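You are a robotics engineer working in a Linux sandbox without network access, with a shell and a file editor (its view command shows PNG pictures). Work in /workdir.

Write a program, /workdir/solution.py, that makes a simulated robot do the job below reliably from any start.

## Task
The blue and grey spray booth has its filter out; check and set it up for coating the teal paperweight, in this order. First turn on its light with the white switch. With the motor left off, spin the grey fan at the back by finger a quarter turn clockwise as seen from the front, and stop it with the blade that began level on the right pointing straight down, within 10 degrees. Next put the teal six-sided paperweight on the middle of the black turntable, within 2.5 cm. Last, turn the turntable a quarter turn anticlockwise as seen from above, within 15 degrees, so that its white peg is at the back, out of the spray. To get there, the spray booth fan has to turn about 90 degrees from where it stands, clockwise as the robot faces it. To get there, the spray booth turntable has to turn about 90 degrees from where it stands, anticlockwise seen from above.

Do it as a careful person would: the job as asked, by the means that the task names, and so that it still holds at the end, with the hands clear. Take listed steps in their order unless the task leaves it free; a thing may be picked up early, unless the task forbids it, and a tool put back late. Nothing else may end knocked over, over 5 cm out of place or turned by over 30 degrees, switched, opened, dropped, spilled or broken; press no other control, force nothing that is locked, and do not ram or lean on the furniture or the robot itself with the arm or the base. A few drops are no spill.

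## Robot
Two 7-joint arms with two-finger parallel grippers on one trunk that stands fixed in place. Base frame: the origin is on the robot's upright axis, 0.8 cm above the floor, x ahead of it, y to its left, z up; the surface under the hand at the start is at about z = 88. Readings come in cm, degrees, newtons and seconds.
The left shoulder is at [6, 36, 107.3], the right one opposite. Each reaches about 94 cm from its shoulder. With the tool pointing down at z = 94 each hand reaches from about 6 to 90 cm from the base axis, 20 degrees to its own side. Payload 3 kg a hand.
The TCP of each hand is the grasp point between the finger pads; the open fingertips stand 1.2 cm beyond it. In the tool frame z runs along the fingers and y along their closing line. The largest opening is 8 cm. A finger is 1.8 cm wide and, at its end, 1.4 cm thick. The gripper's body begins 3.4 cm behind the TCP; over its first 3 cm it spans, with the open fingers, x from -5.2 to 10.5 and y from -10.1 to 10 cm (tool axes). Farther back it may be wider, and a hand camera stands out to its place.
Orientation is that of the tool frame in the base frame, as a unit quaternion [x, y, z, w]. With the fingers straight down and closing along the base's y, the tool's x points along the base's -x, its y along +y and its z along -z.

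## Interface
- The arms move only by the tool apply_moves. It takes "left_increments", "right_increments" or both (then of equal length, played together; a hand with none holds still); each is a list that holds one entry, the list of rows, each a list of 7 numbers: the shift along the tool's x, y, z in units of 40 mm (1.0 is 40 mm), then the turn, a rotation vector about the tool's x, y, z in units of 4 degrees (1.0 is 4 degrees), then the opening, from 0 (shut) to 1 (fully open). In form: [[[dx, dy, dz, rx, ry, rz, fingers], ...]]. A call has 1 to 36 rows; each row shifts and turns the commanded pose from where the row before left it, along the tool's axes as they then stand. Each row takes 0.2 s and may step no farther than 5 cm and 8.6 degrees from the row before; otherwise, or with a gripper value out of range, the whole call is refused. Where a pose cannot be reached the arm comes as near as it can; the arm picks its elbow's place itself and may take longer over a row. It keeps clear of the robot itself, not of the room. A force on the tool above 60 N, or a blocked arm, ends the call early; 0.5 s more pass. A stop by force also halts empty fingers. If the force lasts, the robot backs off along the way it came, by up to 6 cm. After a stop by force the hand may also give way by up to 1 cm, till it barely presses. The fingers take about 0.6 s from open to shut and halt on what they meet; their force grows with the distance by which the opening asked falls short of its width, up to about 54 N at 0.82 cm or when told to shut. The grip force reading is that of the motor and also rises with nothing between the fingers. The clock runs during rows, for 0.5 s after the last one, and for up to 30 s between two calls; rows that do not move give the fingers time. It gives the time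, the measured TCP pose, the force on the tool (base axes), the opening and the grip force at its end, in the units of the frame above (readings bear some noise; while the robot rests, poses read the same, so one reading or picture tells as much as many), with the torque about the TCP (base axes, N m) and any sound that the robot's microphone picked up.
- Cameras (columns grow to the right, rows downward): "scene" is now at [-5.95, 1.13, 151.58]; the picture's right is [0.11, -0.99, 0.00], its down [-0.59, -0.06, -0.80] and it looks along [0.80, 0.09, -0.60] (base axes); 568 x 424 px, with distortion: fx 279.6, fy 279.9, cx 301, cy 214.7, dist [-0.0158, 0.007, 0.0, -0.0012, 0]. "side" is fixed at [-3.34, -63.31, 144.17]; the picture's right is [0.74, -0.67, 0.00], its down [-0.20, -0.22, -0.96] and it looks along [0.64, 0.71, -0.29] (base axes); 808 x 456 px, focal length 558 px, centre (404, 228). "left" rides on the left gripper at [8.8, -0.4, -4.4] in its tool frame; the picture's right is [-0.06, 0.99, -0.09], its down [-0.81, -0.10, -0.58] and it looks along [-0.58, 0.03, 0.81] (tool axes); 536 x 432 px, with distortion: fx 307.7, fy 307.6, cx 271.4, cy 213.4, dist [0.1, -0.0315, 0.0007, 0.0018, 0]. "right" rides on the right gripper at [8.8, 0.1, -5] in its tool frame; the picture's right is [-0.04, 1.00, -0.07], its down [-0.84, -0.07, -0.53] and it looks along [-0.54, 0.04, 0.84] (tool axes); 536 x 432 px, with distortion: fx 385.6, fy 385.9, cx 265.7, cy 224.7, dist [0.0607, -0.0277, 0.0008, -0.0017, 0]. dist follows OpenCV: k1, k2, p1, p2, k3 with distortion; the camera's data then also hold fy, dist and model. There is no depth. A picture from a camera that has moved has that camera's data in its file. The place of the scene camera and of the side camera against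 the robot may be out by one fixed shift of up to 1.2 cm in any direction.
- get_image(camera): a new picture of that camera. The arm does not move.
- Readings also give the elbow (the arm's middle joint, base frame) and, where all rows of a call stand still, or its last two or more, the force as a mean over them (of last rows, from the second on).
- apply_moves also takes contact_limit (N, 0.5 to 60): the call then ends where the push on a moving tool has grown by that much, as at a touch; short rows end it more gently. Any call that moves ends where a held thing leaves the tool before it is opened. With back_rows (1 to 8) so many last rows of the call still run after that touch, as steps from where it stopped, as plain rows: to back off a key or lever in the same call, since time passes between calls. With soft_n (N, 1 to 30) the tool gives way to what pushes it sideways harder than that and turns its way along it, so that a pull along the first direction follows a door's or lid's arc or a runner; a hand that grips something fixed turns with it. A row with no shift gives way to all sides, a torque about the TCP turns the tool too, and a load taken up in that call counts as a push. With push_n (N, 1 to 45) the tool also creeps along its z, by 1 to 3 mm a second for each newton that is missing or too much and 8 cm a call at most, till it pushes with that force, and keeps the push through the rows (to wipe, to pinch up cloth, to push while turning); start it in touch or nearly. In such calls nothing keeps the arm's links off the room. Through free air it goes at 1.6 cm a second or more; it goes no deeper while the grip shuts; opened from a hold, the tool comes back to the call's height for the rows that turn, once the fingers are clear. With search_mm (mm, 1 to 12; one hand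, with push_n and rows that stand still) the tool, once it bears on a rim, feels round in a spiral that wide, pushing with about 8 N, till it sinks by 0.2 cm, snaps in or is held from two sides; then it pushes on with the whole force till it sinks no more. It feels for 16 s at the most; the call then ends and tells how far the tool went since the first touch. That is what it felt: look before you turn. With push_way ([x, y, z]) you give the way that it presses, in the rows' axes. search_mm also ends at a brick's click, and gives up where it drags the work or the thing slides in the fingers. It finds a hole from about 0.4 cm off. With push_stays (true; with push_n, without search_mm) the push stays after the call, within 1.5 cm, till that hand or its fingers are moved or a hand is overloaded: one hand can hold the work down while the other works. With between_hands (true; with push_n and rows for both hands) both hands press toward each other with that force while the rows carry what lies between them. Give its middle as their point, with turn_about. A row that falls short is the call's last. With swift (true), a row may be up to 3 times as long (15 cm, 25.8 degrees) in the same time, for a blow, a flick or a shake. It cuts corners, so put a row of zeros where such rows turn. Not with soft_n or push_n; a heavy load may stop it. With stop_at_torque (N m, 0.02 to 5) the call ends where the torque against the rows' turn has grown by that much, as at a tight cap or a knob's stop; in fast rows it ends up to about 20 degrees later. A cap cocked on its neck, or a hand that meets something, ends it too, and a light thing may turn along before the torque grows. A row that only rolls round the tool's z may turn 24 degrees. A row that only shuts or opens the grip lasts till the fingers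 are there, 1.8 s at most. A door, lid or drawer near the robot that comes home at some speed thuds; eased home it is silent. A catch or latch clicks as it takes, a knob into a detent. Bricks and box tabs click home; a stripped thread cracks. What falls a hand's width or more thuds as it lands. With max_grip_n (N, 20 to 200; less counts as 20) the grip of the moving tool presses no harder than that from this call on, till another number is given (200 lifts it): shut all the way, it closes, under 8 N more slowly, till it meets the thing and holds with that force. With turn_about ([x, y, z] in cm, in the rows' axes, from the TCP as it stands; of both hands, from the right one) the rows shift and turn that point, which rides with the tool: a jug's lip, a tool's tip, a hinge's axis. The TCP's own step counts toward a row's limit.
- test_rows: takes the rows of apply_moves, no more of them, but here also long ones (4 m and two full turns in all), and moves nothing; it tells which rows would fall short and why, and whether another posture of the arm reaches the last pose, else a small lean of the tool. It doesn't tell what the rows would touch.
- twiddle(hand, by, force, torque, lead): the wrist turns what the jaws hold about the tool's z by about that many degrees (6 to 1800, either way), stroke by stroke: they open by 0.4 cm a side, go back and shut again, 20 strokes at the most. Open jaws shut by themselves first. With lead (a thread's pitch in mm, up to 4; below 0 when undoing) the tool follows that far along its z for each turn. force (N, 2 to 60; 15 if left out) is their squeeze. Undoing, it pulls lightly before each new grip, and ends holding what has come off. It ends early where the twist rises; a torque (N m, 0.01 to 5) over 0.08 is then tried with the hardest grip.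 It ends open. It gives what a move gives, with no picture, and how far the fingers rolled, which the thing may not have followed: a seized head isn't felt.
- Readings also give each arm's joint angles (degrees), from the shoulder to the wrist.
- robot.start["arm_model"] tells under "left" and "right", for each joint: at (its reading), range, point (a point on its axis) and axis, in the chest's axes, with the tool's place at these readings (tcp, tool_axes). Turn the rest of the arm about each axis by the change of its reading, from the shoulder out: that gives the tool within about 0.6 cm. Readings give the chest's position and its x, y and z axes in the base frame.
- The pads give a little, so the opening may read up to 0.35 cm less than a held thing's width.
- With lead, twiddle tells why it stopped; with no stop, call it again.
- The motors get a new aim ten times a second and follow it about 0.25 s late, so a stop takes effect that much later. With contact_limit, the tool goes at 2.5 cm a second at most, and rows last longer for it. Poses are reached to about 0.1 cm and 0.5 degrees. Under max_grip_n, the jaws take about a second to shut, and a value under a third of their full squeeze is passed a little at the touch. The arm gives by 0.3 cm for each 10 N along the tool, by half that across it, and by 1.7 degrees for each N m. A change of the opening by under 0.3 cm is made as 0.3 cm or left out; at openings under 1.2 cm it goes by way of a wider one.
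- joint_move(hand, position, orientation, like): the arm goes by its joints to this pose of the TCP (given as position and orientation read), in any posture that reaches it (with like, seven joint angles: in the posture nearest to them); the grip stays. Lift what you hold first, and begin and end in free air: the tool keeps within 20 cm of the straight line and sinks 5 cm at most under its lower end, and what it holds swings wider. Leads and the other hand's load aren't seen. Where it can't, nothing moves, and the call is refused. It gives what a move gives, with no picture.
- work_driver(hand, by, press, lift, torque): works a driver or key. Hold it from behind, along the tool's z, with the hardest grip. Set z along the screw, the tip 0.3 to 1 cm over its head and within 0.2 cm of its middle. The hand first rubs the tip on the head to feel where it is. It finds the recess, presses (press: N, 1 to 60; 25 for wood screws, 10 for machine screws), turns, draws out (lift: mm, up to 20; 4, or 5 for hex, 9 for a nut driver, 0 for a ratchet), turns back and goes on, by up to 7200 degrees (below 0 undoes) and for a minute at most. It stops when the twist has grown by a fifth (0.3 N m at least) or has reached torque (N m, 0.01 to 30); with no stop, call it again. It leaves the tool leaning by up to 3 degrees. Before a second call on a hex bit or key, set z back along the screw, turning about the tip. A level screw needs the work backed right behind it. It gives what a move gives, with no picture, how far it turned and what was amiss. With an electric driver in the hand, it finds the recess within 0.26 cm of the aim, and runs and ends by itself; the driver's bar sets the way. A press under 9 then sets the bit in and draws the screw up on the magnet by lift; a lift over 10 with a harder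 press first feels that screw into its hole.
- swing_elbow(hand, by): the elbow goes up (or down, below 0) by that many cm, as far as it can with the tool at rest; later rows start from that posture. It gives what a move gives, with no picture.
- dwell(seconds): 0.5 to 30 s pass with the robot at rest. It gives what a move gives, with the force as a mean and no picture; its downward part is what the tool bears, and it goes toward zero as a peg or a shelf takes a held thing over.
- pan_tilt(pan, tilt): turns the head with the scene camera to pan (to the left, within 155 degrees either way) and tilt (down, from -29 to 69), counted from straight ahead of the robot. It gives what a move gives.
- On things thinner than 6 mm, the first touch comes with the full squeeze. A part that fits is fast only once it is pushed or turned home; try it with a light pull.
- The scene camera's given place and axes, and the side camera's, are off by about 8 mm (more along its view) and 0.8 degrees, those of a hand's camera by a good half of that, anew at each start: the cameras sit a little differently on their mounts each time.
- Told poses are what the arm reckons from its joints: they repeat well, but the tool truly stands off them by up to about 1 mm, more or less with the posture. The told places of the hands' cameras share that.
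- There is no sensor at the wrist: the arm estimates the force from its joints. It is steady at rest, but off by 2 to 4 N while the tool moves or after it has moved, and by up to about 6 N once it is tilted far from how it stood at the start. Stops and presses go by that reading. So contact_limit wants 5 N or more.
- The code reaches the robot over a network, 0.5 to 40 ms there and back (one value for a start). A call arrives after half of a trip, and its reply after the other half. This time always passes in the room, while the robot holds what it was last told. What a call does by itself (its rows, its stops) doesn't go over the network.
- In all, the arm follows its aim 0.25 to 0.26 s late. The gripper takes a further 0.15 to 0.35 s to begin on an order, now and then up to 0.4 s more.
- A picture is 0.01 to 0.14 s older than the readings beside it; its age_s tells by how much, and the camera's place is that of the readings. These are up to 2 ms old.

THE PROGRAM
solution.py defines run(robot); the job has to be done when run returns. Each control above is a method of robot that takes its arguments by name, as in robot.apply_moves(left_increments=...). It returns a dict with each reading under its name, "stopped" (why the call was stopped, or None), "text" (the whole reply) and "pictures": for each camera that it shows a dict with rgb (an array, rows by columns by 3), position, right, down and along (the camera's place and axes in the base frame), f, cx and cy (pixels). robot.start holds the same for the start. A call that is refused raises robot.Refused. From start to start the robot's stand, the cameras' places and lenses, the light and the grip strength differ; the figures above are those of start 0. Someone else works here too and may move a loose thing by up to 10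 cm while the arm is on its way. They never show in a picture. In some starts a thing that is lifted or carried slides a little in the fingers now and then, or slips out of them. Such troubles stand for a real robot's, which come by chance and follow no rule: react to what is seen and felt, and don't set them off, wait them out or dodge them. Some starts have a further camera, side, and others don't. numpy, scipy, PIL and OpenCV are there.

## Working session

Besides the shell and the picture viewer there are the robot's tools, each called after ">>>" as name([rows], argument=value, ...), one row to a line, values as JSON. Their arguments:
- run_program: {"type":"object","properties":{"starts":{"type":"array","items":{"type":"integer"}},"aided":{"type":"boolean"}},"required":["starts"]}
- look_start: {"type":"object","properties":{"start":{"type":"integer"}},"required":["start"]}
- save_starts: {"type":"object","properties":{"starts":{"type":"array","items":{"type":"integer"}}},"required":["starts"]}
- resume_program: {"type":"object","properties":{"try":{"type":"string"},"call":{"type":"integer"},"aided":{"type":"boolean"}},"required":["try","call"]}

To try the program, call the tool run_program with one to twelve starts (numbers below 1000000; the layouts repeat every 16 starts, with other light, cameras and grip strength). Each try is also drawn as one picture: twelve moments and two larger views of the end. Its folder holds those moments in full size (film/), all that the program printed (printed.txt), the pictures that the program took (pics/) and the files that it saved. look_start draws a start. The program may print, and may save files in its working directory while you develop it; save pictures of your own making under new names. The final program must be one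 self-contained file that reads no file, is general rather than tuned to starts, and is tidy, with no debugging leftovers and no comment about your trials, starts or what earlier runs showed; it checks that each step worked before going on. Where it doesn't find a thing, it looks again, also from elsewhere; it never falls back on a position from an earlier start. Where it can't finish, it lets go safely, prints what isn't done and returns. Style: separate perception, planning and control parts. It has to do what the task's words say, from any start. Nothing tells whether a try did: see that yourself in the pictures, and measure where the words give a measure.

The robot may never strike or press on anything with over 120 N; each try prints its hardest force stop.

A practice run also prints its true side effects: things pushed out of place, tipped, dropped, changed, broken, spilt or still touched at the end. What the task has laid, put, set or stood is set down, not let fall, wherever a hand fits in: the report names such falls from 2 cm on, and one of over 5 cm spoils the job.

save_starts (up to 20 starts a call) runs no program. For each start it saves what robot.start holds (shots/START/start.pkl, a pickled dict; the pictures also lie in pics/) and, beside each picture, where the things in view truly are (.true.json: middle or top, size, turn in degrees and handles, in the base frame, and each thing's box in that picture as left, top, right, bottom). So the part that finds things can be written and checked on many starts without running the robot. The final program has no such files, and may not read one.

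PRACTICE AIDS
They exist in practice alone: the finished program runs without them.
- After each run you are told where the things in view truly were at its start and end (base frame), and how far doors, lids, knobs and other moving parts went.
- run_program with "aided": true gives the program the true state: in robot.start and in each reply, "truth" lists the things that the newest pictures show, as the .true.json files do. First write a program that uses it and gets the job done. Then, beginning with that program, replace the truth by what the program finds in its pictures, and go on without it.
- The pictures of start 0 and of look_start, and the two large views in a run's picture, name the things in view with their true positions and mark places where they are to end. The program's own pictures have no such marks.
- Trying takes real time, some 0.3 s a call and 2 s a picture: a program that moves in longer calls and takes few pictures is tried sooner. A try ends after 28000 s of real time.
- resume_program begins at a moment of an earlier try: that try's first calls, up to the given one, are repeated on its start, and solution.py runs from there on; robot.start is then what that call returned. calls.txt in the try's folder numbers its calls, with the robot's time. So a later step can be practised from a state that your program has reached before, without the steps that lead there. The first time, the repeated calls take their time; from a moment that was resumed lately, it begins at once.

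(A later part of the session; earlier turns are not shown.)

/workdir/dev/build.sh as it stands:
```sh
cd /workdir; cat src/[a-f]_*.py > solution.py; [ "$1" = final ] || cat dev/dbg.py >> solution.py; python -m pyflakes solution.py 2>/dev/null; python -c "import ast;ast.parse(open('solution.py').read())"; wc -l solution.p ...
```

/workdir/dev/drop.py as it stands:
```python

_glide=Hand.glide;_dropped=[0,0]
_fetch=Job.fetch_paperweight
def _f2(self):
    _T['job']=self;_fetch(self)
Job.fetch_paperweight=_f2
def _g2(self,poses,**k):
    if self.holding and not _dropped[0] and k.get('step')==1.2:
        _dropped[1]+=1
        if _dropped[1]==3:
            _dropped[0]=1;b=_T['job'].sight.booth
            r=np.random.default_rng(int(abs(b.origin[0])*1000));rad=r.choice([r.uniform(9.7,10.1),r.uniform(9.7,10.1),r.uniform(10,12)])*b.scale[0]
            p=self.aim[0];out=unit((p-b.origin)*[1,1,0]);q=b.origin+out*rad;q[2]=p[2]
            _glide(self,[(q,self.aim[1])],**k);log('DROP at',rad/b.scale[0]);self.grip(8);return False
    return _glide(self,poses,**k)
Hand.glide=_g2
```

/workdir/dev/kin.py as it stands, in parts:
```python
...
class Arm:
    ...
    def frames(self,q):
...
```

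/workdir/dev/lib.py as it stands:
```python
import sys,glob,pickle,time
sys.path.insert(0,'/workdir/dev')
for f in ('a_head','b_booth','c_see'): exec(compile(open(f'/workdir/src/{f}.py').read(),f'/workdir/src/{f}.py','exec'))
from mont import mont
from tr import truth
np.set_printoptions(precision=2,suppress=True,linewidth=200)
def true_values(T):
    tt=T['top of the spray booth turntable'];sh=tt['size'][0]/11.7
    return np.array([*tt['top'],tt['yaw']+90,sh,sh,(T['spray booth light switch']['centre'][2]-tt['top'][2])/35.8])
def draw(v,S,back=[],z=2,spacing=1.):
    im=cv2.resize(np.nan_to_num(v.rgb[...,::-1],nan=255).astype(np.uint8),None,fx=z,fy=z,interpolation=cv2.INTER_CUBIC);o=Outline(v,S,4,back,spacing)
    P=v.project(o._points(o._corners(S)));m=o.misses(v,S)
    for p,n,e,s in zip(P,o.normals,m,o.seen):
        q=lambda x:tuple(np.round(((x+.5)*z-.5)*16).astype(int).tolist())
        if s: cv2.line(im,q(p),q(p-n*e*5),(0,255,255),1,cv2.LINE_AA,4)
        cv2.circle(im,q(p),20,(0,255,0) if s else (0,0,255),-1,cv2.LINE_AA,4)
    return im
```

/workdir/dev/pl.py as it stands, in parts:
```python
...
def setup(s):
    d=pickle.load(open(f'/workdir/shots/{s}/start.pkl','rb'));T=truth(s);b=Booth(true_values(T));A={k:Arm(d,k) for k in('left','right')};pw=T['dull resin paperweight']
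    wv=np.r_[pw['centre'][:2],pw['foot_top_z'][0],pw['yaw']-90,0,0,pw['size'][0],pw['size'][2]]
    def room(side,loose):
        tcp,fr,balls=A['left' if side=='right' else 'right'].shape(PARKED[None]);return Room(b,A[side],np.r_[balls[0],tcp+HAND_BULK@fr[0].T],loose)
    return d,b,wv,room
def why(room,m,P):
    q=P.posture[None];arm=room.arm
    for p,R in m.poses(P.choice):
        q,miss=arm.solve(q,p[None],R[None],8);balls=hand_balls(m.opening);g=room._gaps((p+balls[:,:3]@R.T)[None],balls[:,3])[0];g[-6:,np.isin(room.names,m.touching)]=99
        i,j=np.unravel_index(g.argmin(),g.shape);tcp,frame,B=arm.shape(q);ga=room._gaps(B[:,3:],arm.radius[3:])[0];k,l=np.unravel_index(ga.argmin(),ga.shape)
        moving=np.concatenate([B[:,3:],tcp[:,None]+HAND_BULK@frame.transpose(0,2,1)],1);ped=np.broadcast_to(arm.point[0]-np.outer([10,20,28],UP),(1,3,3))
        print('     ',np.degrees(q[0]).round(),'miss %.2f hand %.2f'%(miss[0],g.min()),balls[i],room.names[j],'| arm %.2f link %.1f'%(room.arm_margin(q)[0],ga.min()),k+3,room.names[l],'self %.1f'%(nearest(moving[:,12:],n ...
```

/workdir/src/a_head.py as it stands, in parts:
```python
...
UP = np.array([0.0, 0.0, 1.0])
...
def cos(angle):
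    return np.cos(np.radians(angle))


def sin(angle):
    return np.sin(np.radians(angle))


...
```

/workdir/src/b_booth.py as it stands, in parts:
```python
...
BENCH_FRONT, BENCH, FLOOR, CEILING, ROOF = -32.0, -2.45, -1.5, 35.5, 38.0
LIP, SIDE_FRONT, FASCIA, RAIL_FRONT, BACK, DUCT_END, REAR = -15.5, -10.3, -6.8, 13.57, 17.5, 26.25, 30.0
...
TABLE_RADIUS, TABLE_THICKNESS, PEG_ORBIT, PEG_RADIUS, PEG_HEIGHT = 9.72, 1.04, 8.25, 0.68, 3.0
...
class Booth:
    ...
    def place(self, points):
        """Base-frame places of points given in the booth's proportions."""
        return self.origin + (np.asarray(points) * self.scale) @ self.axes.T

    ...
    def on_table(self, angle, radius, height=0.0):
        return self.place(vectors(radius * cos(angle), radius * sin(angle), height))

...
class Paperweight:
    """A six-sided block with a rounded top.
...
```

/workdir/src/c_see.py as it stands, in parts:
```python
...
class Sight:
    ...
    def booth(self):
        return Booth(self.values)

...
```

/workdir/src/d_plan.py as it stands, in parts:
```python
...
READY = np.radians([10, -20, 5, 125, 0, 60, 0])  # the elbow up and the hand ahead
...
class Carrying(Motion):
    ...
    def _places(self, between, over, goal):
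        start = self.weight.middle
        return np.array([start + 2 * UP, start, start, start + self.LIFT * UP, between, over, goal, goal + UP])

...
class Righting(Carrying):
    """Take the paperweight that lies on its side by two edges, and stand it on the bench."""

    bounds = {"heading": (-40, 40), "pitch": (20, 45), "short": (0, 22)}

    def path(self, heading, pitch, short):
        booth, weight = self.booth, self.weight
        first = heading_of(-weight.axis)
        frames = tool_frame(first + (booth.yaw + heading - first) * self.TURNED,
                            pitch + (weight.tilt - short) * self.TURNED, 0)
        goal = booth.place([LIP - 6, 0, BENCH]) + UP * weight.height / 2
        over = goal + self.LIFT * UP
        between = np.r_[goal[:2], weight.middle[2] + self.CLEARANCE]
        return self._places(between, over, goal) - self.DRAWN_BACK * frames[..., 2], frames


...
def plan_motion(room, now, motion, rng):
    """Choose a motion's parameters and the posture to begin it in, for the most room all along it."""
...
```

```bash
cd /workdir && cat dev/t16.py dev/dbg.py dev/sum.py; ls dev runs; cat dev/pl.py
```

```text
from pl import *
from multiprocessing import Pool
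def one(a):
    s,way=a
    d,b,wv,room=setup(s);rng=np.random.default_rng(0)
    l={"peg":(b.on_table(-90, PEG_ORBIT), 1, PEG_HEIGHT)};h=b.yaw+way;t=time.time()
    if way: m=Righting(b,Paperweight(np.r_[b.on_table(way,14.6,FLOOR),h+30,-93*sin(h),93*cos(h),wv[6:]]))
    else: m=Carrying(b,Paperweight(wv))
    P=plan_motion(room('right',l),READY,m,rng);r=P.margin;o='%.1f'%r;t=time.time()-t
    if r<1.5: P2=plan_motion(room('left',l),PARKED,m,rng);o+='/%.1f'%P2.margin;P=max(P,P2,key=lambda p:p.margin)
    return f'({way}):'+o+str(P.choice.round(1).tolist())+('!!!' if P.margin<.8 else '')+' %.0fs'%t
if __name__=='__main__':
    with Pool() as p:
        for s in map(int,sys.argv[1:]):
            print(s,*p.map(one,[(s,w) for w in(0,140,180,215)]),flush=True)


import pickle,time,builtins
np.set_printoptions(precision=2,suppress=True,linewidth=200)
_log=open('log.txt','w')
def log(*a): builtins.print(*a,file=_log,flush=True)
_call=Body.call;_n=[0];_T={}
def _logged(self,control,**a):
    _n[0]+=1
    try: r=_call(self,control,**a)
    except self.robot.Refused as e:
        log('   ',_n[0],control,'REFUSED',e,np.round(a.get('like',0)));raise
    _T.update({t['name']:t for t in r.get('truth',[])})
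    if control=='joint_move':
        s=a['hand'];A=self.hands[s].arm;q=np.array(r[s+'_joint angles'])
        d=np.linalg.norm(np.diff(A.shape(np.radians([q,a['like']]))[2],axis=0),axis=2).max()
        log('   ',_n[0],'jm',s,q.round(),'dev','%.1fcm'%d,'t',r['clock'],r['stopped'] or '',r.get('heard',''))
    elif control=='apply_moves':
        s='left' if 'left_increments' in a else 'right'
        log('   ',_n[0],'mv',s,r[s+'_position'],np.round(r[s+'_joint angles']),'F',r[s+'_ft_force'],'op',r[s+'_opening'],'t',r['clock'],(r['stopped'] or '')[:130],r.get('heard',''))
    elif control=='get_image':
        pickle.dump({**self.readings,'pictures':r['pictures'],'sight':_T.get('sight')},open(f'v{_n[0]:03d}.pkl','wb'));log('   ',_n[0],'img',a['camera'])
    return r
Body.call=_logged
def _wrap(cls,name,show):
    f=getattr(cls,name)
    def g(self,*a,**k):
        t=time.time();r=f(self,*a,**k);log(name,show(self,r,*a),'(%.1fs)'%(time.time()-t));return r
    setattr(cls,name,g)
def _booth(s,r,*a):
    if s.values is None: return None
    _T['sight']=s.values;b=s.booth;return f"{r} tt {b.origin} sw {b.place([-7.05,-17.55,35.8])} fan {b.place([22.4,0,17.1])} {s.values[3:8].round(3).tolist()} L {s.values[14:17]} R {s.values[20:23]}"
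for _m in('find_booth','size_up','add'): _wrap(Sight,_m,_booth)
_wrap(Sight,'lightness',lambda s,r,*a:r)
_wrap(Sight,'fan_angle',lambda s,r,*a:(r,_T.get('spray booth fan',{}).get('now')))
_wrap(Sight,'peg_angle',lambda s,r,*a:(r,_T.get('spray booth turntable',{}).get('now')))
_wrap(Sight,'paperweight',lambda s,r,*a:r and f"{r.foot} turn {r.turn:.1f} size {r.size} tilt {r.tilt:.0f} {r.axis} { {k:v for k,v in _T.get('dull resin paperweight',{}).items() if k in('centre','yaw','size','tilt')} }")
_wrap(Job,'plan',lambda s,r,h,m:f"{type(m).__name__} {r.side} margin {r.margin:.2f} {r.choice} {np.degrees(r.posture).round()} by {getattr(m,'by','')}")
_wrap(Job,'go',lambda s,r,*a:r)
_wrap(Job,'seek_fan',lambda s,r,*a:r)
_wrap(Job,'has_room',lambda s,r,m,c:f"{r} {rehearse(s.room(s.hand, PARKED, m.moving), m, s.hand.joints[None], c[None])[1].ravel()}")
import sys,re
for run in sys.argv[1:]:
    out=[]
    for l in open(run+'/log.txt'):
        if l.startswith('plan'): w=l.split();out.append(w[1][0]+w[2][0]+w[4][:-1])
        elif l.startswith('seek_fan'): out.append('fan%.0f'%float(l.split()[1]))
        elif l.startswith('peg_angle'): m=re.search(r'float64\(([-\d.e]+)',l);out.append('peg%.0f'%float(m[1]) if m else 'peg?')
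        elif l.startswith('fan_angle (None'): out.append('fan?')
        elif l.startswith('paperweight'): out.append('pw?' if 'None' in l[:18] else 'pw')
        elif l.startswith('lightness'): out.append('L%.2f'%float(l.split()[1]))
        elif re.match('(go|add|find_booth|has_room) False',l): out.append(l.split()[0].upper()+'-FALSE')
        elif 'REFUSED' in l: out.append('REFUSED')
        elif 'stopped' in l or re.search(r' t [\d.]+ +\S',l):
            out.append('<%s:%s>'%(l.split()[0],'SLIP' if 'left the tool' in l else 'touch'+(' thud' if 'thud' in l else '') if 'changed by' in l else re.split(r' t [\d.]+ ',l)[1].strip()[:60]))
    print(run.split('/')[-1],*out)
dev:
a.txt
b.txt
b_old.py
base.py
build.sh
c_old.py
cal.py
dbg.py
drop.py
fail.py
geo.py
kin.py
lib.py
m1.png
m2.png
mont.py
pl.py
sub.py
sum.py
t1.py
t10.py
t11.py
t12.py
t13.py
t14.py
t15.py
t16.py
t2.py
t3.py
t4.py
t5.py
t6.py
t7.py
t8.py
t9.py
tab.py
tr.py
tri.py
world.py
x1.py

runs:
002_start0
003_start0
004_start6
005_start0
005_start6
006_start12
006_start14
006_start6
006_start7
007_start12
007_start14
007_start6
007_start7
011_start12
011_start6
012_start1
012_start15
012_start22
012_start26
012_start28
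012_start3
013_start16
013_start18
013_start20
013_start21
013_start23
013_start24
013_start25
013_start27
013_start28
013_start29
014_start102
014_start106
014_start110
014_start111
014_start97
014_start99
015_start102
015_start120
015_start124
015_start23
015_start27
015_start97
from lib import *
exec(compile(open('/workdir/src/d_plan.py').read(),'d_plan','exec'))
def setup(s):
    d=pickle.load(open(f'/workdir/shots/{s}/start.pkl','rb'));T=truth(s);b=Booth(true_values(T));A={k:Arm(d,k) for k in('left','right')};pw=T['dull resin paperweight']
    wv=np.r_[pw['centre'][:2],pw['foot_top_z'][0],pw['yaw']-90,0,0,pw['size'][0],pw['size'][2]]
    def room(side,loose):
        tcp,fr,balls=A['left' if side=='right' else 'right'].shape(PARKED[None]);return Room(b,A[side],np.r_[balls[0],tcp+HAND_BULK@fr[0].T],loose)
    return d,b,wv,room
def why(room,m,P):
    q=P.posture[None];arm=room.arm
    for p,R in m.poses(P.choice):
        q,miss=arm.solve(q,p[None],R[None],8);balls=hand_balls(m.opening);g=room._gaps((p+balls[:,:3]@R.T)[None],balls[:,3])[0];g[-6:,np.isin(room.names,m.touching)]=99
        i,j=np.unravel_index(g.argmin(),g.shape);tcp,frame,B=arm.shape(q);ga=room._gaps(B[:,3:],arm.radius[3:])[0];k,l=np.unravel_index(ga.argmin(),ga.shape)
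        moving=np.concatenate([B[:,3:],tcp[:,None]+HAND_BULK@frame.transpose(0,2,1)],1);ped=np.broadcast_to(arm.point[0]-np.outer([10,20,28],UP),(1,3,3))
        print('     ',np.degrees(q[0]).round(),'miss %.2f hand %.2f'%(miss[0],g.min()),balls[i],room.names[j],'| arm %.2f link %.1f'%(room.arm_margin(q)[0],ga.min()),k+3,room.names[l],'self %.1f'%(nearest(moving[:,12:],np.concatenate([B[:,:6],ped],1))[0]-13),'lim %.0f'%np.degrees(np.minimum(q-arm.low,arm.high-q).min()))
```

```bash
cd /workdir/dev && cat > t17.py <<'E'
from pl import *
s,way=int(sys.argv[1]),int(sys.argv[2])
d,b,wv,room=setup(s);rng=np.random.default_rng(0)
print(b.origin,b.yaw,b.scale)
l={"peg":(b.on_table(-90, PEG_ORBIT), 1, PEG_HEIGHT)};h=b.yaw+way
m=Righting(b,Paperweight(np.r_[b.on_table(way,14.6,FLOOR),h+30,-93*sin(h),93*cos(h),wv[6:]]))
for side in('right','left'):
    P=plan_motion(room(side,l),READY,m,rng);print(side,P.margin,P.choice);why(room(side,l),m,P)
E
export OMP_NUM_THREADS=1; (python t17.py 0 140 > a.txt &  python t17.py 6 180 > b.txt; wait); cat a.txt b.txt
```

```text
[65.2  0.1 90.5] 1.0 [1. 1. 1.]
right -2.2256226539611816 [-15.   45.   11.7]
      [ 22.  38.  54.  91. -69.  95. -52.] miss 0.00 hand -2.23 [ 0.  -7.4 -7.4  2.9] things on the left | arm -0.25 link -0.5 18 things on the left self 34.0 lim 61
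      [ 18.  42.  50.  96. -74.  87. -49.] miss 0.00 hand 0.45 [  0.   -5.5 -12.    3. ] things on the left | arm -0.62 link -1.2 20 things on the left self 33.6 lim 57
      [ 16.  44.  48.  97. -78.  83. -48.] miss 0.00 hand 1.28 [ 0.  -4.7  0.3  1. ] floor | arm -0.26 link -0.5 20 things on the left self 33.4 lim 55
      [ 15.  42.  49.  97. -76.  84. -50.] miss 0.00 hand 1.52 [ 0.  -7.4 -7.4  2.9] left wall | arm -0.19 link -0.4 20 things on the left self 33.4 lim 57
      [-26.  25.  73. 132. -51.  49. -69.] miss 0.00 hand 2.95 [ 0.  -4.7  0.3  1. ] bench | arm 6.02 link 12.4 18 bench self 19.6 lim 42
      [ -31.   54.   74.  115.  -21.   71. -110.] miss 0.00 hand -0.49 [ 9.   0.  -6.   2.3] turntable | arm 2.73 link 5.5 6 things on the right self 31.0 lim 45
      [ -29.   55.   72.  115.  -23.   70. -110.] miss 0.00 hand -1.39 [ 9.   0.  -6.   2.3] floor | arm 2.48 link 5.0 6 things on the right self 30.8 lim 44
      [ -30.   52.   76.  105.  -19.   81. -112.] miss 0.00 hand 4.55 [ 9.   0.  -6.   2.3] turntable | arm 1.19 link 2.4 20 fascia self 33.5 lim 47
left -2.268911001449453 [-12.33  45.     7.28]
      [  -1.  -11.    8.  155.  -80.  -24. -123.] miss 0.00 hand -2.23 [ 0.  -7.4 -7.4  2.9] things on the left | arm -0.96 link -1.9 16 things on the left self 11.9 lim 9
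      [  -0.    6.   19.  156.  -28.  -28. -171.] miss 0.00 hand 0.45 [  0.   -5.5 -12.    3. ] things on the left | arm -2.02 link -4.0 17 things on the left self 12.7 lim 5
      [   4.   18.   19.  149.  -15.  -30. -183.] miss 0.00 hand 1.28 [ 0.  -4.7  0.3  1. ] floor | arm -1.31 link -2.6 17 things on the left self 18.0 lim 3
      [   2.   15.   21.  150.  -17.  -27. -180.] miss 0.00 hand 1.52 [ 0.  -7.4 -7.4  2.9] left wall | arm -1.49 link -3.0 17 things on the left self 17.3 lim 6
      [  13.    7.   30.  139.  -14.   25. -153.] miss 0.00 hand 2.95 [ 0.  -4.7  0.3  1. ] bench | arm 4.96 link 10.8 17 things on the left self 22.2 lim 35
      [  10.   32.   31.  102.    4.   86. -150.] miss 0.00 hand -0.95 [ 9.   0.  -6.   2.3] turntable | arm 3.67 link 7.3 18 turntable self 34.8 lim 59
      [  11.   34.   31.  102.    3.   84. -150.] miss 0.00 hand -2.22 [ 9.   0.  -6.   2.3] floor | arm 2.81 link 5.6 18 turntable self 34.8 lim 59
      [  12.   37.   31.   86.    2.   98. -149.] miss 0.00 hand 3.34 [ 9.   0.  -6.   2.3] turntable | arm 0.30 link 0.6 16 fascia self 35.5 lim 60
[ 53.4 -14.6  78. ] 7.0 [0.95 0.95 0.86]
right -1.9121140470697349 [-30.8   42.39  22.  ]
      [  -8.  -35.   60.  170. -138.    6.    6.] miss 0.00 hand 12.64 [ 0.  -4.7  0.3  1. ] bench | arm -1.10 link 3.7 9 mast self -2.2 lim 4
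      [ -35.    6.   71.  166. -139.   41.  -17.] miss 0.00 hand 5.49 [ 0.  -4.7  0.3  1. ] floor | arm 1.19 link 10.9 18 bench self 2.8 lim 8
      [ -38.   33.   62.  161. -147.   57.  -35.] miss 0.00 hand 1.05 [ 0.  -4.7  0.3  1. ] floor | arm 1.93 link 7.2 18 bench self 7.3 lim 13
      [ -42.   29.   67.  161. -144.   53.  -34.] miss 0.00 hand 2.85 [ 0.  -4.7  0.3  1. ] floor | arm 1.80 link 9.0 18 bench self 6.3 lim 13
      [ -46.   24.   69.  162. -108.   31.  -52.] miss 0.00 hand 2.59 [ 0.  -4.7  0.3  1. ] bench | arm 1.51 link 11.6 18 bench self 3.0 lim 12
      [ -55.   38.   68.  156.  -38.   35. -106.] miss 0.00 hand 1.98 [ 9.   0.  -6.   2.3] turntable | arm 1.17 link 2.3 20 fascia self 7.8 lim 18
      [ -50.   39.   62.  155.  -41.   33. -105.] miss 0.00 hand 0.53 [ 9.   0.  -6.   2.3] turntable | arm 1.81 link 3.6 20 fascia self 8.3 lim 19
      [ -72.   35.   87.  154.  -27.   46. -114.] miss 0.00 hand 7.61 [  0.   -5.5 -12.    3. ] fascia | arm -1.07 link -2.1 20 fascia self 10.2 lim 20
left 0.050790526995605934 [10.89 20.82 11.47]
      [  36.   54.   56.  115. -105.  106.  -33.] miss 0.00 hand 7.08 [-4.5 -1.  -5.6  0.8] bench | arm 0.06 link 3.4 15 mast self 28.1 lim 45
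      [  33.   57.   50.  113. -112.  100.  -33.] miss 0.00 hand 2.01 [-4.5 -1.  -5.6  0.8] bench | arm 2.22 link 4.9 18 bench self 30.2 lim 42
      [  31.   59.   46.  110. -116.   95.  -35.] miss 0.00 hand 0.06 [-4.5 -1.  -5.6  0.8] bench | arm 1.24 link 2.5 13 things on the left self 31.8 lim 40
      [  30.   56.   48.  111. -115.   95.  -35.] miss 0.00 hand 1.86 [-4.5 -1.  -5.6  0.8] bench | arm 1.72 link 3.4 13 things on the left self 31.1 lim 43
      [ 17.  59.  61. 113. -97.  79. -42.] miss 0.00 hand 2.63 [ 0.  -4.7  0.3  1. ] bench | arm 0.07 link 3.1 10 left eaves self 28.5 lim 40
      [ -2.  74.  70. 109. -68.  61. -66.] miss 0.00 hand 2.66 [ 0.  -4.7  0.3  1. ] bench | arm 0.18 link 0.4 11 left eaves self 30.1 lim 25
      [ -2.  75.  68. 108. -69.  59. -66.] miss 0.00 hand 0.86 [ 0.  -4.7  0.3  1. ] bench | arm 0.07 link 0.1 11 left wall self 30.5 lim 24
      [ -6.  69.  76. 110. -62.  66. -68.] miss 0.00 hand 9.18 [  0.    5.5 -12.    3. ] fascia | arm 0.59 link 1.2 17 fascia self 29.9 lim 30
```

```bash
cd /workdir && python dev/sum.py runs/012* runs/013* runs/014* runs/015* | cut -c1-420; grep -n "left the tool" runs/*/log.txt | cut -c1-260
```

```text
012_start1 Vl7.0 Vr4.0 Pr2.0 <29:touch> L4.53 L4.64 <33:touch> L4.74 L4.64 fan-0 Sr0.9 Sl1.0 fan-46 Sr0.8 Sl1.0 fan-91 pw? Vl4.0 pw peg? Vl4.0 peg-90 Cl1.5 pw pw <101:SLIP> pw Cl1.5 pw pw pw Cl1.5 pw? pw Cl1.5 pw? pw? Vl4.0 pw Cl1.5 pw? pw? Vl4.0 pw Cl0.7 Cr0.3 pw? pw? Vl4.0 pw Cl1.5 pw pw <166:touch> pw peg-91 Dl1.7 <175:touch> peg0
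012_start15 Vl6.8 Vr4.0 Pr2.0 <29:touch> L4.93 L4.53 fan-0 Sr0.8 Sl0.9 fan-47 Sr1.2 fan-89 pw? Vr4.0 pw peg-90 Cr2.0 pw pw <74:touch> pw peg-91 Dr1.7 <82:touch> peg2
012_start22 Vl6.7 Vr2.8 REFUSED REFUSED GO-FALSE Vr2.8 Pr2.0 <40:touch> L4.74 L4.56 fan0 Sr0.2 Sl0.7 fan-46 Sl0.8 Sr0.1 fan-90 pw? Vl4.0 pw peg? Vl4.0 peg-89 Cl1.1 pw pw <97:touch> pw peg-91 Dl1.8 <106:touch> peg-1
012_start26 Vl6.7 Vr3.4 Pr2.0 <35:touch> L4.49 L4.60 <39:touch> L5.03 L4.60 fan-0 Sr0.5 Sl0.8 fan-49 Sl0.7 Sr0.3 fan-89 pw? Vl4.0 pw peg? Vl4.0 peg-90 Cl1.0 Cr1.6 pw pw <106:touch> pw peg-90 Dr1.7 <115:touch> peg-0
012_start28 Vl7.0 Vr4.0 Pr2.0 <25:touch> L4.71 L4.48 fan-0 Sr1.3 fan-44 Sr1.3 fan-90 pw? Vr4.0 pw peg-89 Cr2.0 pw? pw Cr2.0 pw pw Cr1.2 pw? pw Cr2.0 pw? pw? Vr4.0 pw Cr2.0 pw? pw? Vr4.0 pw Cr2.0 pw? pw? Vr4.0 pw Cr2.0 pw pw? Vr4.0 pw Cr2.0 pw pw? Vr4.0 pw Cr2.0 pw? pw? Vr4.0 pw Cr2.0 pw? pw
012_start3 Vl7.0 Vr4.0 Pr2.0 <25:touch> L4.80 L4.68 fan-0 Sr1.0 Sl0.5 fan-49 Sr1.2 fan-89 pw? Vr4.0 pw peg-90 Cr2.0 pw pw <69:touch> pw peg-90 Dr1.6 <77:touch> peg-2
013_start16 Vl7.0 Vr4.0 Pr2.0 <24:touch> L5.09 L4.70 fan-0 Sr1.2 fan-45 Sr1.3 fan-87 pw? Vr4.0 pw peg-90 Cr2.0 pw pw <67:touch> pw peg-89 Dr1.9 <75:touch> peg1
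013_start18 Vl7.0 Vr4.0 Pr2.0 <26:touch> L4.89 L4.55 fan-0 Sr1.3 fan-44 Sr1.3 fan-90 pw? Vr4.0 pw peg-89 Cr2.0 pw pw <68:touch> pw peg-90 Dr2.0 <76:touch> peg-2
013_start20 Vl7.0 Vr4.0 Pr2.0 <25:touch> L4.82 L4.53 fan-0 Sr1.2 fan-44 Sr1.3 fan-90 pw? Vr4.0 pw peg-90 Cr2.0 pw pw pw Cr2.0 pw pw <76:touch> pw peg-91 Dr2.0 <84:touch> peg1
013_start21 Vl7.0 Vr4.0 Pr2.0 <25:touch> L4.97 L4.65 fan-0 Sr1.3 fan-43 Sr1.3 fan-88 pw? Vr4.0 pw peg-91 Cr2.0 pw pw <69:touch> pw peg-91 Dr2.0 <77:touch> peg-2
013_start23 Vl7.0 Vr4.0 Pr2.0 <25:touch> L4.49 L4.44 <29:touch> L4.60 L4.44 fan0 Sr1.0 Sl0.9 fan-44 Sr1.2 fan-90 pw? Vr4.0 pw peg-90 Cr2.0 pw pw <72:touch> pw peg-91 Dr2.0 <80:touch> peg-1
013_start24 Vl7.0 Vr4.0 Pr2.0 <27:touch> L4.88 L4.52 fan-0 Sr1.3 fan-44 Sr1.3 fan-91 pw? Vr4.0 pw peg-89 Cr2.0 pw pw <70:touch> pw peg-90 Dr2.0 <78:touch> peg-1
013_start25 Vl7.0 Vr4.0 Pr2.0 <25:touch> L4.92 L4.44 fan-0 Sr1.3 fan-43 Sr1.3 fan-90 pw? Vr4.0 pw peg-88 Cr2.0 pw pw <68:touch> pw peg-88 Dr2.0 <76:touch> peg1
013_start27 Vl7.0 Vr4.0 Pr2.0 <24:touch> L4.36 L4.45 <28:touch> L4.67 L4.45 fan-0 Sr1.1 fan-46 Sr1.3 fan-92 pw? Vr4.0 pw peg-89 Cr2.0 pw pw <74:touch> pw peg-91 Dr1.9 <82:touch> peg-1
013_start28 Vl7.0 Vr4.0 Pr2.0 <26:touch> L4.80 L4.48 fan-0 Sr1.3 fan-43 Sr1.3 fan-90 pw? Vr4.0 pw peg-89 Cr2.0 pw pw <67:touch> pw peg-91 Dr2.0 <75:touch> peg-0
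013_start29 Vl7.0 Vr4.0 Pr2.0 <25:touch> L4.45 L4.45 <29:touch> L4.73 L4.45 fan0 Sr0.9 Sl1.1 fan-44 Sr1.3 fan-89 pw? Vr4.0 pw peg-90 Cr2.0 pw pw <71:touch> pw peg-92 Dr2.0 <79:touch> peg-3
014_start102 Vl6.9 Vr2.8 REFUSED Pr2.0 <37:touch> L-0.06 L-0.06 <41:touch> L-0.07 L-0.06 <45:touch> L0.41 L-0.06 fan-0 Sr0.2 Sl0.8 fan-47 Sl0.7 Sr0.2 fan-89 pw? Vl4.0 pw peg? Vl4.0 peg-90 Cl1.1 pw pw pw Cl1.1 pw pw <117:touch> pw peg-91 Dl1.9 <125:touch> pw peg2
014_start106 Vl7.0 Vr3.3 Pr2.0 <33:touch> L0.50 L0.05 fan-0 Sr0.4 Sl0.9 fan-46 Sl0.6 Sr0.4 fan-90 pw? Vl4.0 pw peg? Vl4.0 peg-88 Cl1.0 Cr1.6 pw pw pw Cr1.8 pw pw <109:touch> pw Cr1.8 pw pw <123:touch> pw peg-87 Dr1.9 <133:touch> pw peg-4
014_start110 Vl7.0 Vr4.0 Pr2.0 <26:touch> L0.38 L-0.01 fan-0 Sr1.3 fan-45 Sr1.3 fan-89 pw? Vr4.0 pw peg-89 Cr2.0 pw pw pw Cr2.0 pw pw <82:touch> pw peg-90 Dr1.7 <90:touch> pw peg1
014_start111 Vl6.8 Vr4.0 Pr2.0 <30:touch> L0.39 L0.01 fan-0 Sr0.8 Sl0.8 fan-46 Sr1.1 fan-89 pw? Vr4.0 pw peg-89 Cr2.0 pw pw pw Cr2.0 pw pw <88:touch> pw peg-90 Dr1.8 <96:touch> pw peg-3
014_start97 Vl7.0 Vr4.0 Pr2.0 <29:touch> L0.42 L-0.00 fan-0 Sr0.6 Sl0.8 fan-45 Sr0.6 Sl0.8 fan-89 pw? Vr4.0 pw peg-90 Cr2.0 pw pw pw? Vr4.0 pw Cr2.0 pw pw? pw Cr2.0 pw pw pw Cr2.0 pw pw pw Cr2.0 pw pw? pw Cr1.7 pw pw? pw Cr1.9 pw pw Cr2.0 pw pw pw Cr2.0 pw pw pw Cr2.0 pw pw pw
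014_start99 Vl7.0 Vr4.0 Pr2.0 <25:touch> L0.36 L-0.01 fan0 Sr1.1 Sl0.6 fan-45 Sr1.2 fan-88 pw? Vr4.0 pw peg-89 Cr2.0 pw pw? pw Cr2.0 pw pw pw Cr2.0 pw pw <94:touch> pw peg-90 Dr2.0 <102:touch> pw peg-0
015_start102 Vl6.9 Vr2.7 REFUSED Pr1.9 <38:touch> L-0.01 L0.01 <42:touch> L-0.01 L0.01 <46:touch> L0.46 L0.01 fan-0 Sr0.2 Sl0.8 fan-48 Sl0.7 Sr0.1 fan-91 pw? Vl4.0 pw peg? Vl4.0 peg-89 Cl1.1 pw pw <104:stopped in row 4 (left hand): the arm was blocked; the comma> <106:stopped in row 4 (left hand): the arm was blocked; the comma> pw Cl1.0 Cr1.5 pw pw <128:touch> pw Cr1.8 pw pw <137:touch> pw Cr1.8 pw pw <151:touch> pw
015_start120 Vl7.0 Vr4.0 Pr2.0 <27:touch> L0.38 L-0.07 fan-0 Sr1.3 fan-44 Sr1.3 fan-88 pw? Vr4.0 pw peg-89 Cr2.0 pw pw pw? Vr4.0 pw Cr2.0 pw pw Cr2.0 pw pw? pw? Vr4.0 pw Cr2.0 pw pw Cr2.0 pw pw? pw? Vr4.0 pw Cr2.0 pw pw Cr2.0 pw? pw? Vr4.0 pw Cr2.0 pw pw Cr2.0 pw? pw? Vr4.0 pw Cr2.0 pw pw
015_start124 Vl7.0 Vr4.0 Pr1.9 <26:touch> L0.32 L-0.08 fan-0 Sr1.3 fan-46 Sr1.3 fan-89 pw? Vr4.0 pw peg-88 Cr2.0 pw pw? pw Cr2.0 pw pw pw? Vr4.0 pw? Vr4.0 pw? Vr4.0 pw Cr2.0 pw pw Cr2.0 pw pw pw Cr2.0 pw? pw? Vr4.0 pw? Vr4.0 pw Cr2.0 pw pw Cr2.0 pw? pw Cr2.0 pw pw? pw Cr2.0 pw? pw Cr2.0 pw pw
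015_start23 Vl7.0 Vr4.0 Pr2.0 <25:touch> L-0.03 L-0.05 <29:touch> L0.33 L-0.05 fan-0 Sr1.0 Sl1.0 fan-44 Sr1.3 fan-90 pw? Vr4.0 pw peg-89 Cr2.0 pw pw pw? Vr4.0 pw? Vr4.0 pw Cr2.0 pw? pw? Vr4.0 pw Cr2.0 pw? pw? Vr4.0 pw Cr2.0 pw pw pw Cr2.0 pw pw? pw Cr2.0 pw pw? pw Cr2.0 pw pw? pw Cr2.0 pw pw? pw Cr2.0 pw pw? pw Cr2.0 pw pw? pw
015_start27 Vl7.0 Vr4.0 Pr2.0 <24:touch> L0.03 L0.03 <28:touch> L0.46 L0.03 fan-0 Sr1.2 fan-46 Sr1.0 Sl1.3 fan-90 pw? Vl4.0 pw peg-90 Cl2.0 pw pw pw Cl2.0 pw pw <98:touch> pw peg-92 Dl1.8 <108:touch> pw peg3
015_start97 Vl7.0 Vr4.0 Pr2.0 <29:touch> L0.42 L-0.00 fan-0 Sr0.6 Sl0.8 fan-45 Sr0.6 Sl0.8 fan-88 pw? Vr4.0 pw peg-90 Cr2.0 pw pw pw Cr2.0 pw pw <85:touch> pw Cr2.0 pw pw <99:touch> pw peg-90 Dr1.7 <107:touch> pw peg-2
runs/012_start1/log.txt:144:    101 mv left [42.82, -7.31, 85.62] [ 55.  21.  -8. 129. -81.  15. -68.] F [0.2, -0.2, -1.4] op 2.08 t 170.1 stopped in row 8 (left hand): the held thing left the tool; the commanded pose is now the measured one 
```

```bash
cd /workdir && cat dev/sub.py && python - <<'E'
import sys;sys.path.insert(0,'dev')
s=open('src/d_plan.py').read()
s=s.replace('''bounds = {"heading": (-40, 40), "pitch": (20, 45), "short": (0, 22)}

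    def path(self, heading, pitch, short):''','''bounds = {"heading": (-60, 60), "pitch": (20, 65), "short": (0, 28), "out": (4, 11)}

    def path(self, heading, pitch, short, out):''').replace("booth.place([LIP - 6, 0, BENCH]) + UP * weight.height / 2\n        over = goal + self.LIFT * UP\n        between = np.r_[goal[:2], weight.middle[2] + self.CLEARANCE]\n        return self._places(between, over, goal) - self.DRAWN_BACK * frames[..., 2], frames",
"booth.place([LIP, 0, BENCH]) + UP * weight.height / 2\n        between = np.r_[goal[:2], weight.middle[2] + self.LIFT]\n        places = self._places(between, goal + self.LIFT * UP, goal) - (out * (self.TURNED > 0))[..., None] * booth.inward\n        return places - self.DRAWN_BACK * frames[..., 2], frames")
open('src/d_plan.py','w').write(s)
E
cd dev; export OMP_NUM_THREADS=1; timeout 550 python t16.py 0 6 7 8 12 1 10 15
```

```text
def sub(f,*pairs):
    s=open(f).read()
    for a,b in zip(pairs[::2],pairs[1::2]):
        assert a in s,a
        s=s.replace(a,b)
    open(f,'w').write(s)
def cut(f,a,b,new):
    s=open(f).read();i=s.index(a);j=s.index(b,i) if b else len(s);open(f,'w').write(s[:i]+new+s[j:])
0 (0):2.0[-0.5, -21.4, 55.2, 0.1] 3s (140):0.3/-0.5[-57.4, 57.6, 28.0, 7.8]!!! 3s (180):2.0[-60.0, 34.7, 21.6, 7.4] 2s (215):2.0[-31.8, 36.9, 23.5, 8.0] 3s
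6 (0):1.8[-0.7, -19.7, 45.6, -0.0] 3s (140):0.1/-1.3[-60.0, 57.3, 28.0, 7.8]!!! 3s (180):0.6/0.1[-60.0, 52.4, 28.0, 6.8]!!! 2s (215):0.5/-0.4[-60.0, 52.5, 27.7, 6.8]!!! 3s
7 (0):2.0[-0.5, -21.2, 54.8, 0.1] 3s (140):0.6/-2.1[-54.7, 54.3, 28.0, 8.4]!!! 3s (180):2.0[-29.3, 35.0, 21.8, 8.0] 2s (215):2.0[-32.3, 39.5, 25.9, 7.7] 2s
8 (0):2.0[-0.5, -24.1, 53.1, 0.1] 3s (140):0.9/-0.1[-54.2, 55.7, 28.0, 8.7] 3s (180):2.0[-26.2, 42.1, 26.1, 7.9] 2s (215):2.0[-29.8, 37.3, 22.6, 8.1] 2s
12 (0):2.0[-0.5, -21.7, 55.3, 0.1] 3s (140):1.0/-0.8[-56.9, 54.9, 28.0, 8.8] 3s (180):2.0[-21.3, 36.1, 20.4, 7.6] 2s (215):2.0[-58.8, 46.9, 25.6, 8.5] 3s
1 (0):2.0[-0.5, -26.5, 47.6, 0.1] 3s (140):0.2/-1.7[-60.0, 57.2, 28.0, 8.4]!!! 3s (180):1.7[-58.1, 35.2, 28.0, 5.6] 2s (215):0.5/0.9[48.9, 53.1, 28.0, 9.3] 3s
10 (0):1.7[-0.8, -38.7, 48.9, 0.1] 3s (140):-0.1/-1.4[-60.0, 56.8, 28.0, 8.7]!!! 3s (180):1.0/1.5[41.3, 32.6, 26.3, 7.4] 2s (215):1.0/0.6[-57.4, 51.4, 28.0, 8.0] 3s
15 (0):2.0[-0.0, -6.8, 53.1, 0.1] 3s (140):0.4/-1.4[-54.5, 55.6, 28.0, 8.6]!!! 3s (180):2.0[-28.0, 34.2, 21.8, 8.1] 2s (215):1.3/2.0[55.6, 47.4, 28.0, 8.7] 2s
```

```bash
cd /workdir && awk 'length>120{print FILENAME": "FNR}' src/*.py; sh dev/build.sh && cat dev/drop.py >> solution.py
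```

```text
src/d_plan.py: 286
src/d_plan.py: 315
1407 solution.py
```

>>> run_program(starts=[23,120,124,102])

```text
start 23: the program ran to its end; ended at 209 s after 105 calls; force stops 0; side effects: none; picture: runs/016_start23/film.png
truly, at the start (base frame, cm): spray booth light switch middle [56.3, -15.7, 120.2], turned to -0.0 degrees (shut 0.0, open 24.0); spray booth fan middle [85.5, 5.6, 102.7], turned to -0.0 degrees (shut 0.0, open 360.0); dull resin paperweight middle [37.4, 2.1, 86.3], turned 95.0 degrees; top of the spray booth turntable top [62.0, 3.4, 86.5], turned -85.0 degrees; spray booth turntable middle [62.0, 3.3, 86.1], turned to 0.0 degrees (shut 0.0, open 360.0); spray booth fan switch middle [55.8, -10.6, 120.2], turned to -0.0 degrees (shut 0.0, open 24.0)
truly, at the end (base frame, cm): spray booth light switch middle [56.3, -15.7, 120.3], turned to 24.0 degrees (shut 0.0, open 24.0); spray booth fan middle [85.5, 5.6, 102.7], turned to 88.8 degrees (shut 0.0, open 360.0); dull resin paperweight middle [62.2, 4.0, 88.6], turned -130.0 degrees; top of the spray booth turntable top [62.0, 3.4, 86.5], turned 5.0 degrees; spray booth turntable middle [62.1, 3.4, 86.1], turned to 89.8 degrees (shut 0.0, open 360.0)
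truly, parts that move: spray booth light switch turns from 0 (shut) to 24 (open) degrees: -0 at the start, -0 to 24 on the way, 24 at the end; spray booth fan turns from 0 (shut) to 360 (open) degrees: -0 at the start, -0 to 88.8 on the way, 88.8 at the end; spray booth turntable turns from 0 (shut) to 360 (open) degrees: 0 at the start, -2.1 to 89.9 on the way, 89.8 at the end; spray booth fan switch turns from 0 (shut) to 24 (open) degrees: -0 at the start, -0 to -0 on the way, -0 at the end; can of gold spray paint button slides from 0 (shut) to 3 (open) mm: -0 at the start, -0 to -0 on the way, -0 at the end; can of clear sealer button slides from 0 (shut) to 3 (open) mm: -0 at the start, -0 to -0 on the way, -0 at the end; machine counter acrylics drawer slides from 0 (shut) to 410 (open) mm: 0 at the start, 0 to 0 on the way, 0 at the end; machine counter clay drawer slides from 0 (shut) to 410 (open) mm: 0 at the start, 0 to 0 on the way, 0 at the end

start 120: the program ran to its end; ended at 224 s after 118 calls; force stops 0; side effects: none; picture: runs/016_start120/film.png
truly, at the start (base frame, cm): spray booth light switch middle [56.5, -27.2, 137.1], turned to -0.0 degrees (shut 0.0, open 24.0); spray booth fan middle [87.2, -6.6, 117.0], turned to -0.0 degrees (shut 0.0, open 360.0); dull resin paperweight middle [38.0, -8.4, 98.5], turned 93.0 degrees; top of the spray booth turntable top [63.1, -8.0, 98.6], turned -87.0 degrees; spray booth turntable middle [63.1, -8.1, 98.1], turned to 0.0 degrees (shut 0.0, open 360.0); spray booth fan switch middle [56.2, -22.0, 137.1], turned to -0.0 degrees (shut 0.0, open 24.0); can of gold spray paint button middle [39.1, 22.4, 115.5], slid to -0.0 (shut 0.0, open 0.3); can of clear sealer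 button middle [57.9, 22.3, 115.5], slid to -0.0 (shut 0.0, open 0.3)
truly, at the end (base frame, cm): spray booth light switch middle [56.5, -27.2, 137.2], turned to 24.0 degrees (shut 0.0, open 24.0); spray booth fan middle [87.2, -6.6, 117.0], turned to 87.7 degrees (shut 0.0, open 360.0); dull resin paperweight middle [63.0, -8.0, 101.2], turned -138.0 degrees; top of the spray booth turntable top [63.1, -8.0, 98.6], turned 3.0 degrees; spray booth turntable middle [63.2, -8.0, 98.1], turned to 89.7 degrees (shut 0.0, open 360.0); spray booth fan switch middle [56.2, -22.0, 137.1], turned to -0.0 degrees (shut 0.0, open 24.0); can of gold spray paint button middle [39.1, 22.4, 115.5], slid to -0.0 (shut 0.0, open 0.3)
truly, parts that move: spray booth light switch turns from 0 (shut) to 24 (open) degrees: -0 at the start, -0 to 24 on the way, 24 at the end; spray booth fan turns from 0 (shut) to 360 (open) degrees: -0 at the start, -0 to 87.7 on the way, 87.7 at the end; spray booth turntable turns from 0 (shut) to 360 (open) degrees: 0 at the start, 0 to 89.7 on the way, 89.7 at the end; spray booth fan switch turns from 0 (shut) to 24 (open) degrees: -0 at the start, -0 to -0 on the way, -0 at the end; can of gold spray paint button slides from 0 (shut) to 3 (open) mm: -0 at the start, -0 to -0 on the way, -0 at the end; can of clear sealer button slides from 0 (shut) to 3 (open) mm: -0 at the start, -0 to -0 on the way, -0 at the end; mug press clamp slides from 0 (shut) to 21 (open) mm: -0 at the start, -0 to -0 on the way, -0 at the end; machine counter acrylics drawer slides from 0 (shut) to 419 (open) mm: 0 at the start, 0 to 0 on the way, 0 at the end

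start 124: the program ran to its end; ended at 198 s after 99 calls; force stops 0; side effects: none; picture: runs/016_start124/film.png
truly, at the start (base frame, cm): spray booth light switch middle [58.9, -26.0, 139.7], turned to -0.0 degrees (shut 0.0, open 24.0); spray booth fan middle [93.3, -10.6, 119.3], turned to 0.0 degrees (shut 0.0, open 360.0); dull resin paperweight middle [43.6, -3.9, 100.4], turned 83.0 degrees; top of the spray booth turntable top [68.9, -7.8, 100.5], turned -97.0 degrees; spray booth turntable middle [68.9, -8.0, 100.0], turned to 0.0 degrees (shut 0.0, open 360.0); spray booth fan switch middle [59.5, -20.7, 139.7], turned to -0.0 degrees (shut 0.0, open 24.0); can of gold spray paint button middle [51.8, 27.8, 117.8], slid to -0.0 (shut 0.0, open 0.3)
truly, at the end (base frame, cm): spray booth light switch middle [58.9, -26.0, 139.9], turned to 24.0 degrees (shut 0.0, open 24.0); spray booth fan middle [93.3, -10.6, 119.3], turned to 88.8 degrees (shut 0.0, open 360.0); dull resin paperweight middle [69.2, -7.5, 103.1], turned -148.0 degrees; top of the spray booth turntable top [68.9, -7.8, 100.5], turned -10.0 degrees; spray booth turntable middle [69.0, -7.9, 100.0], turned to 87.0 degrees (shut 0.0, open 360.0); spray booth fan switch middle [59.5, -20.7, 139.7], turned to -0.0 degrees (shut 0.0, open 24.0); can of gold spray paint button middle [51.8, 27.8, 117.8], slid to -0.0 (shut 0.0, open 0.3)
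truly, parts that move: spray booth light switch turns from 0 (shut) to 24 (open) degrees: -0 at the start, -0 to 24 on the way, 24 at the end; spray booth fan turns from 0 (shut) to 360 (open) degrees: 0 at the start, 0 to 88.8 on the way, 88.8 at the end; spray booth turntable turns from 0 (shut) to 360 (open) degrees: 0 at the start, -1.1 to 87 on the way, 87 at the end; spray booth fan switch turns from 0 (shut) to 24 (open) degrees: -0 at the start, -0 to -0 on the way, -0 at the end; can of gold spray paint button slides from 0 (shut) to 3 (open) mm: -0 at the start, -0 to -0 on the way, -0 at the end; can of clear sealer button slides from 0 (shut) to 3 (open) mm: -0 at the start, -0 to -0 on the way, -0 at the end; machine counter acrylics drawer slides from 0 (shut) to 427 (open) mm: 0 at the start, 0 to 0 on the way, 0 at the end

start 102: the program ran to its end; ended at 247 s after 126 calls; force stops 0; side effects: casting tipped; picture: runs/016_start102/film.png
truly, at the start (base frame, cm): spray booth light switch middle [48.7, -31.9, 108.9], turned to -0.0 degrees (shut 0.0, open 24.0); spray booth fan middle [74.5, -12.0, 92.8], turned to -0.0 degrees (shut 0.0, open 360.0); dull resin paperweight middle [31.3, -16.4, 78.0], turned 97.0 degrees; top of the spray booth turntable top [53.4, -14.6, 78.0], turned -83.0 degrees; spray booth turntable middle [53.4, -14.7, 77.6], turned to 0.0 degrees (shut 0.0, open 360.0); spray booth fan switch middle [48.1, -27.4, 108.9], turned to -0.0 degrees (shut 0.0, open 24.0); can of gold spray paint button middle [29.7, 10.9, 91.6], slid to -0.0 (shut 0.0, open 0.3)
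truly, at the end (base frame, cm): spray booth light switch middle [48.7, -31.9, 109.0], turned to 24.0 degrees (shut 0.0, open 24.0); spray booth fan middle [74.5, -12.0, 92.8], turned to 92.0 degrees (shut 0.0, open 360.0); dull resin paperweight middle [38.6, -14.6, 78.9], turned 72.0 degrees; top of the spray booth turntable top [53.4, -14.6, 78.0], turned -83.0 degrees; spray booth turntable middle [53.4, -14.7, 77.6], turned to -0.1 degrees (shut 0.0, open 360.0); travel tumbler middle [69.1, 49.0, 140.7], turned -6.0 degrees; travel tumbler middle [67.0, 60.1, 140.7], turned -8.0 degrees; travel tumbler middle [67.0, 68.9, 140.7], turned -168.0 degrees
truly, parts that move: spray booth light switch turns from 0 (shut) to 24 (open) degrees: -0 at the start, -0 to 24 on the way, 24 at the end; spray booth fan turns from 0 (shut) to 360 (open) degrees: -0 at the start, -0 to 92 on the way, 92 at the end; spray booth turntable turns from 0 (shut) to 360 (open) degrees: 0 at the start, -0.1 to 0 on the way, -0.1 at the end; spray booth fan switch turns from 0 (shut) to 24 (open) degrees: -0 at the start, -0 to -0 on the way, -0 at the end; can of gold spray paint button slides from 0 (shut) to 3 (open) mm: -0 at the start, -0 to -0 on the way, -0 at the end; can of clear sealer button slides from 0 (shut) to 3 (open) mm: -0 at the start, -0 to -0 on the way, -0 at the end; machine counter acrylics drawer slides from 0 (shut) to 370 (open) mm: 0 at the start, 0 to 0 on the way, 0 at the end; mug press clamp slides from 0 (shut) to 19 (open) mm: -0 at the start, -0 to -0 on the way, -0 at the end
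Not done: placing the paperweight, turning the turntable (no arm gets there with room to spare).
```

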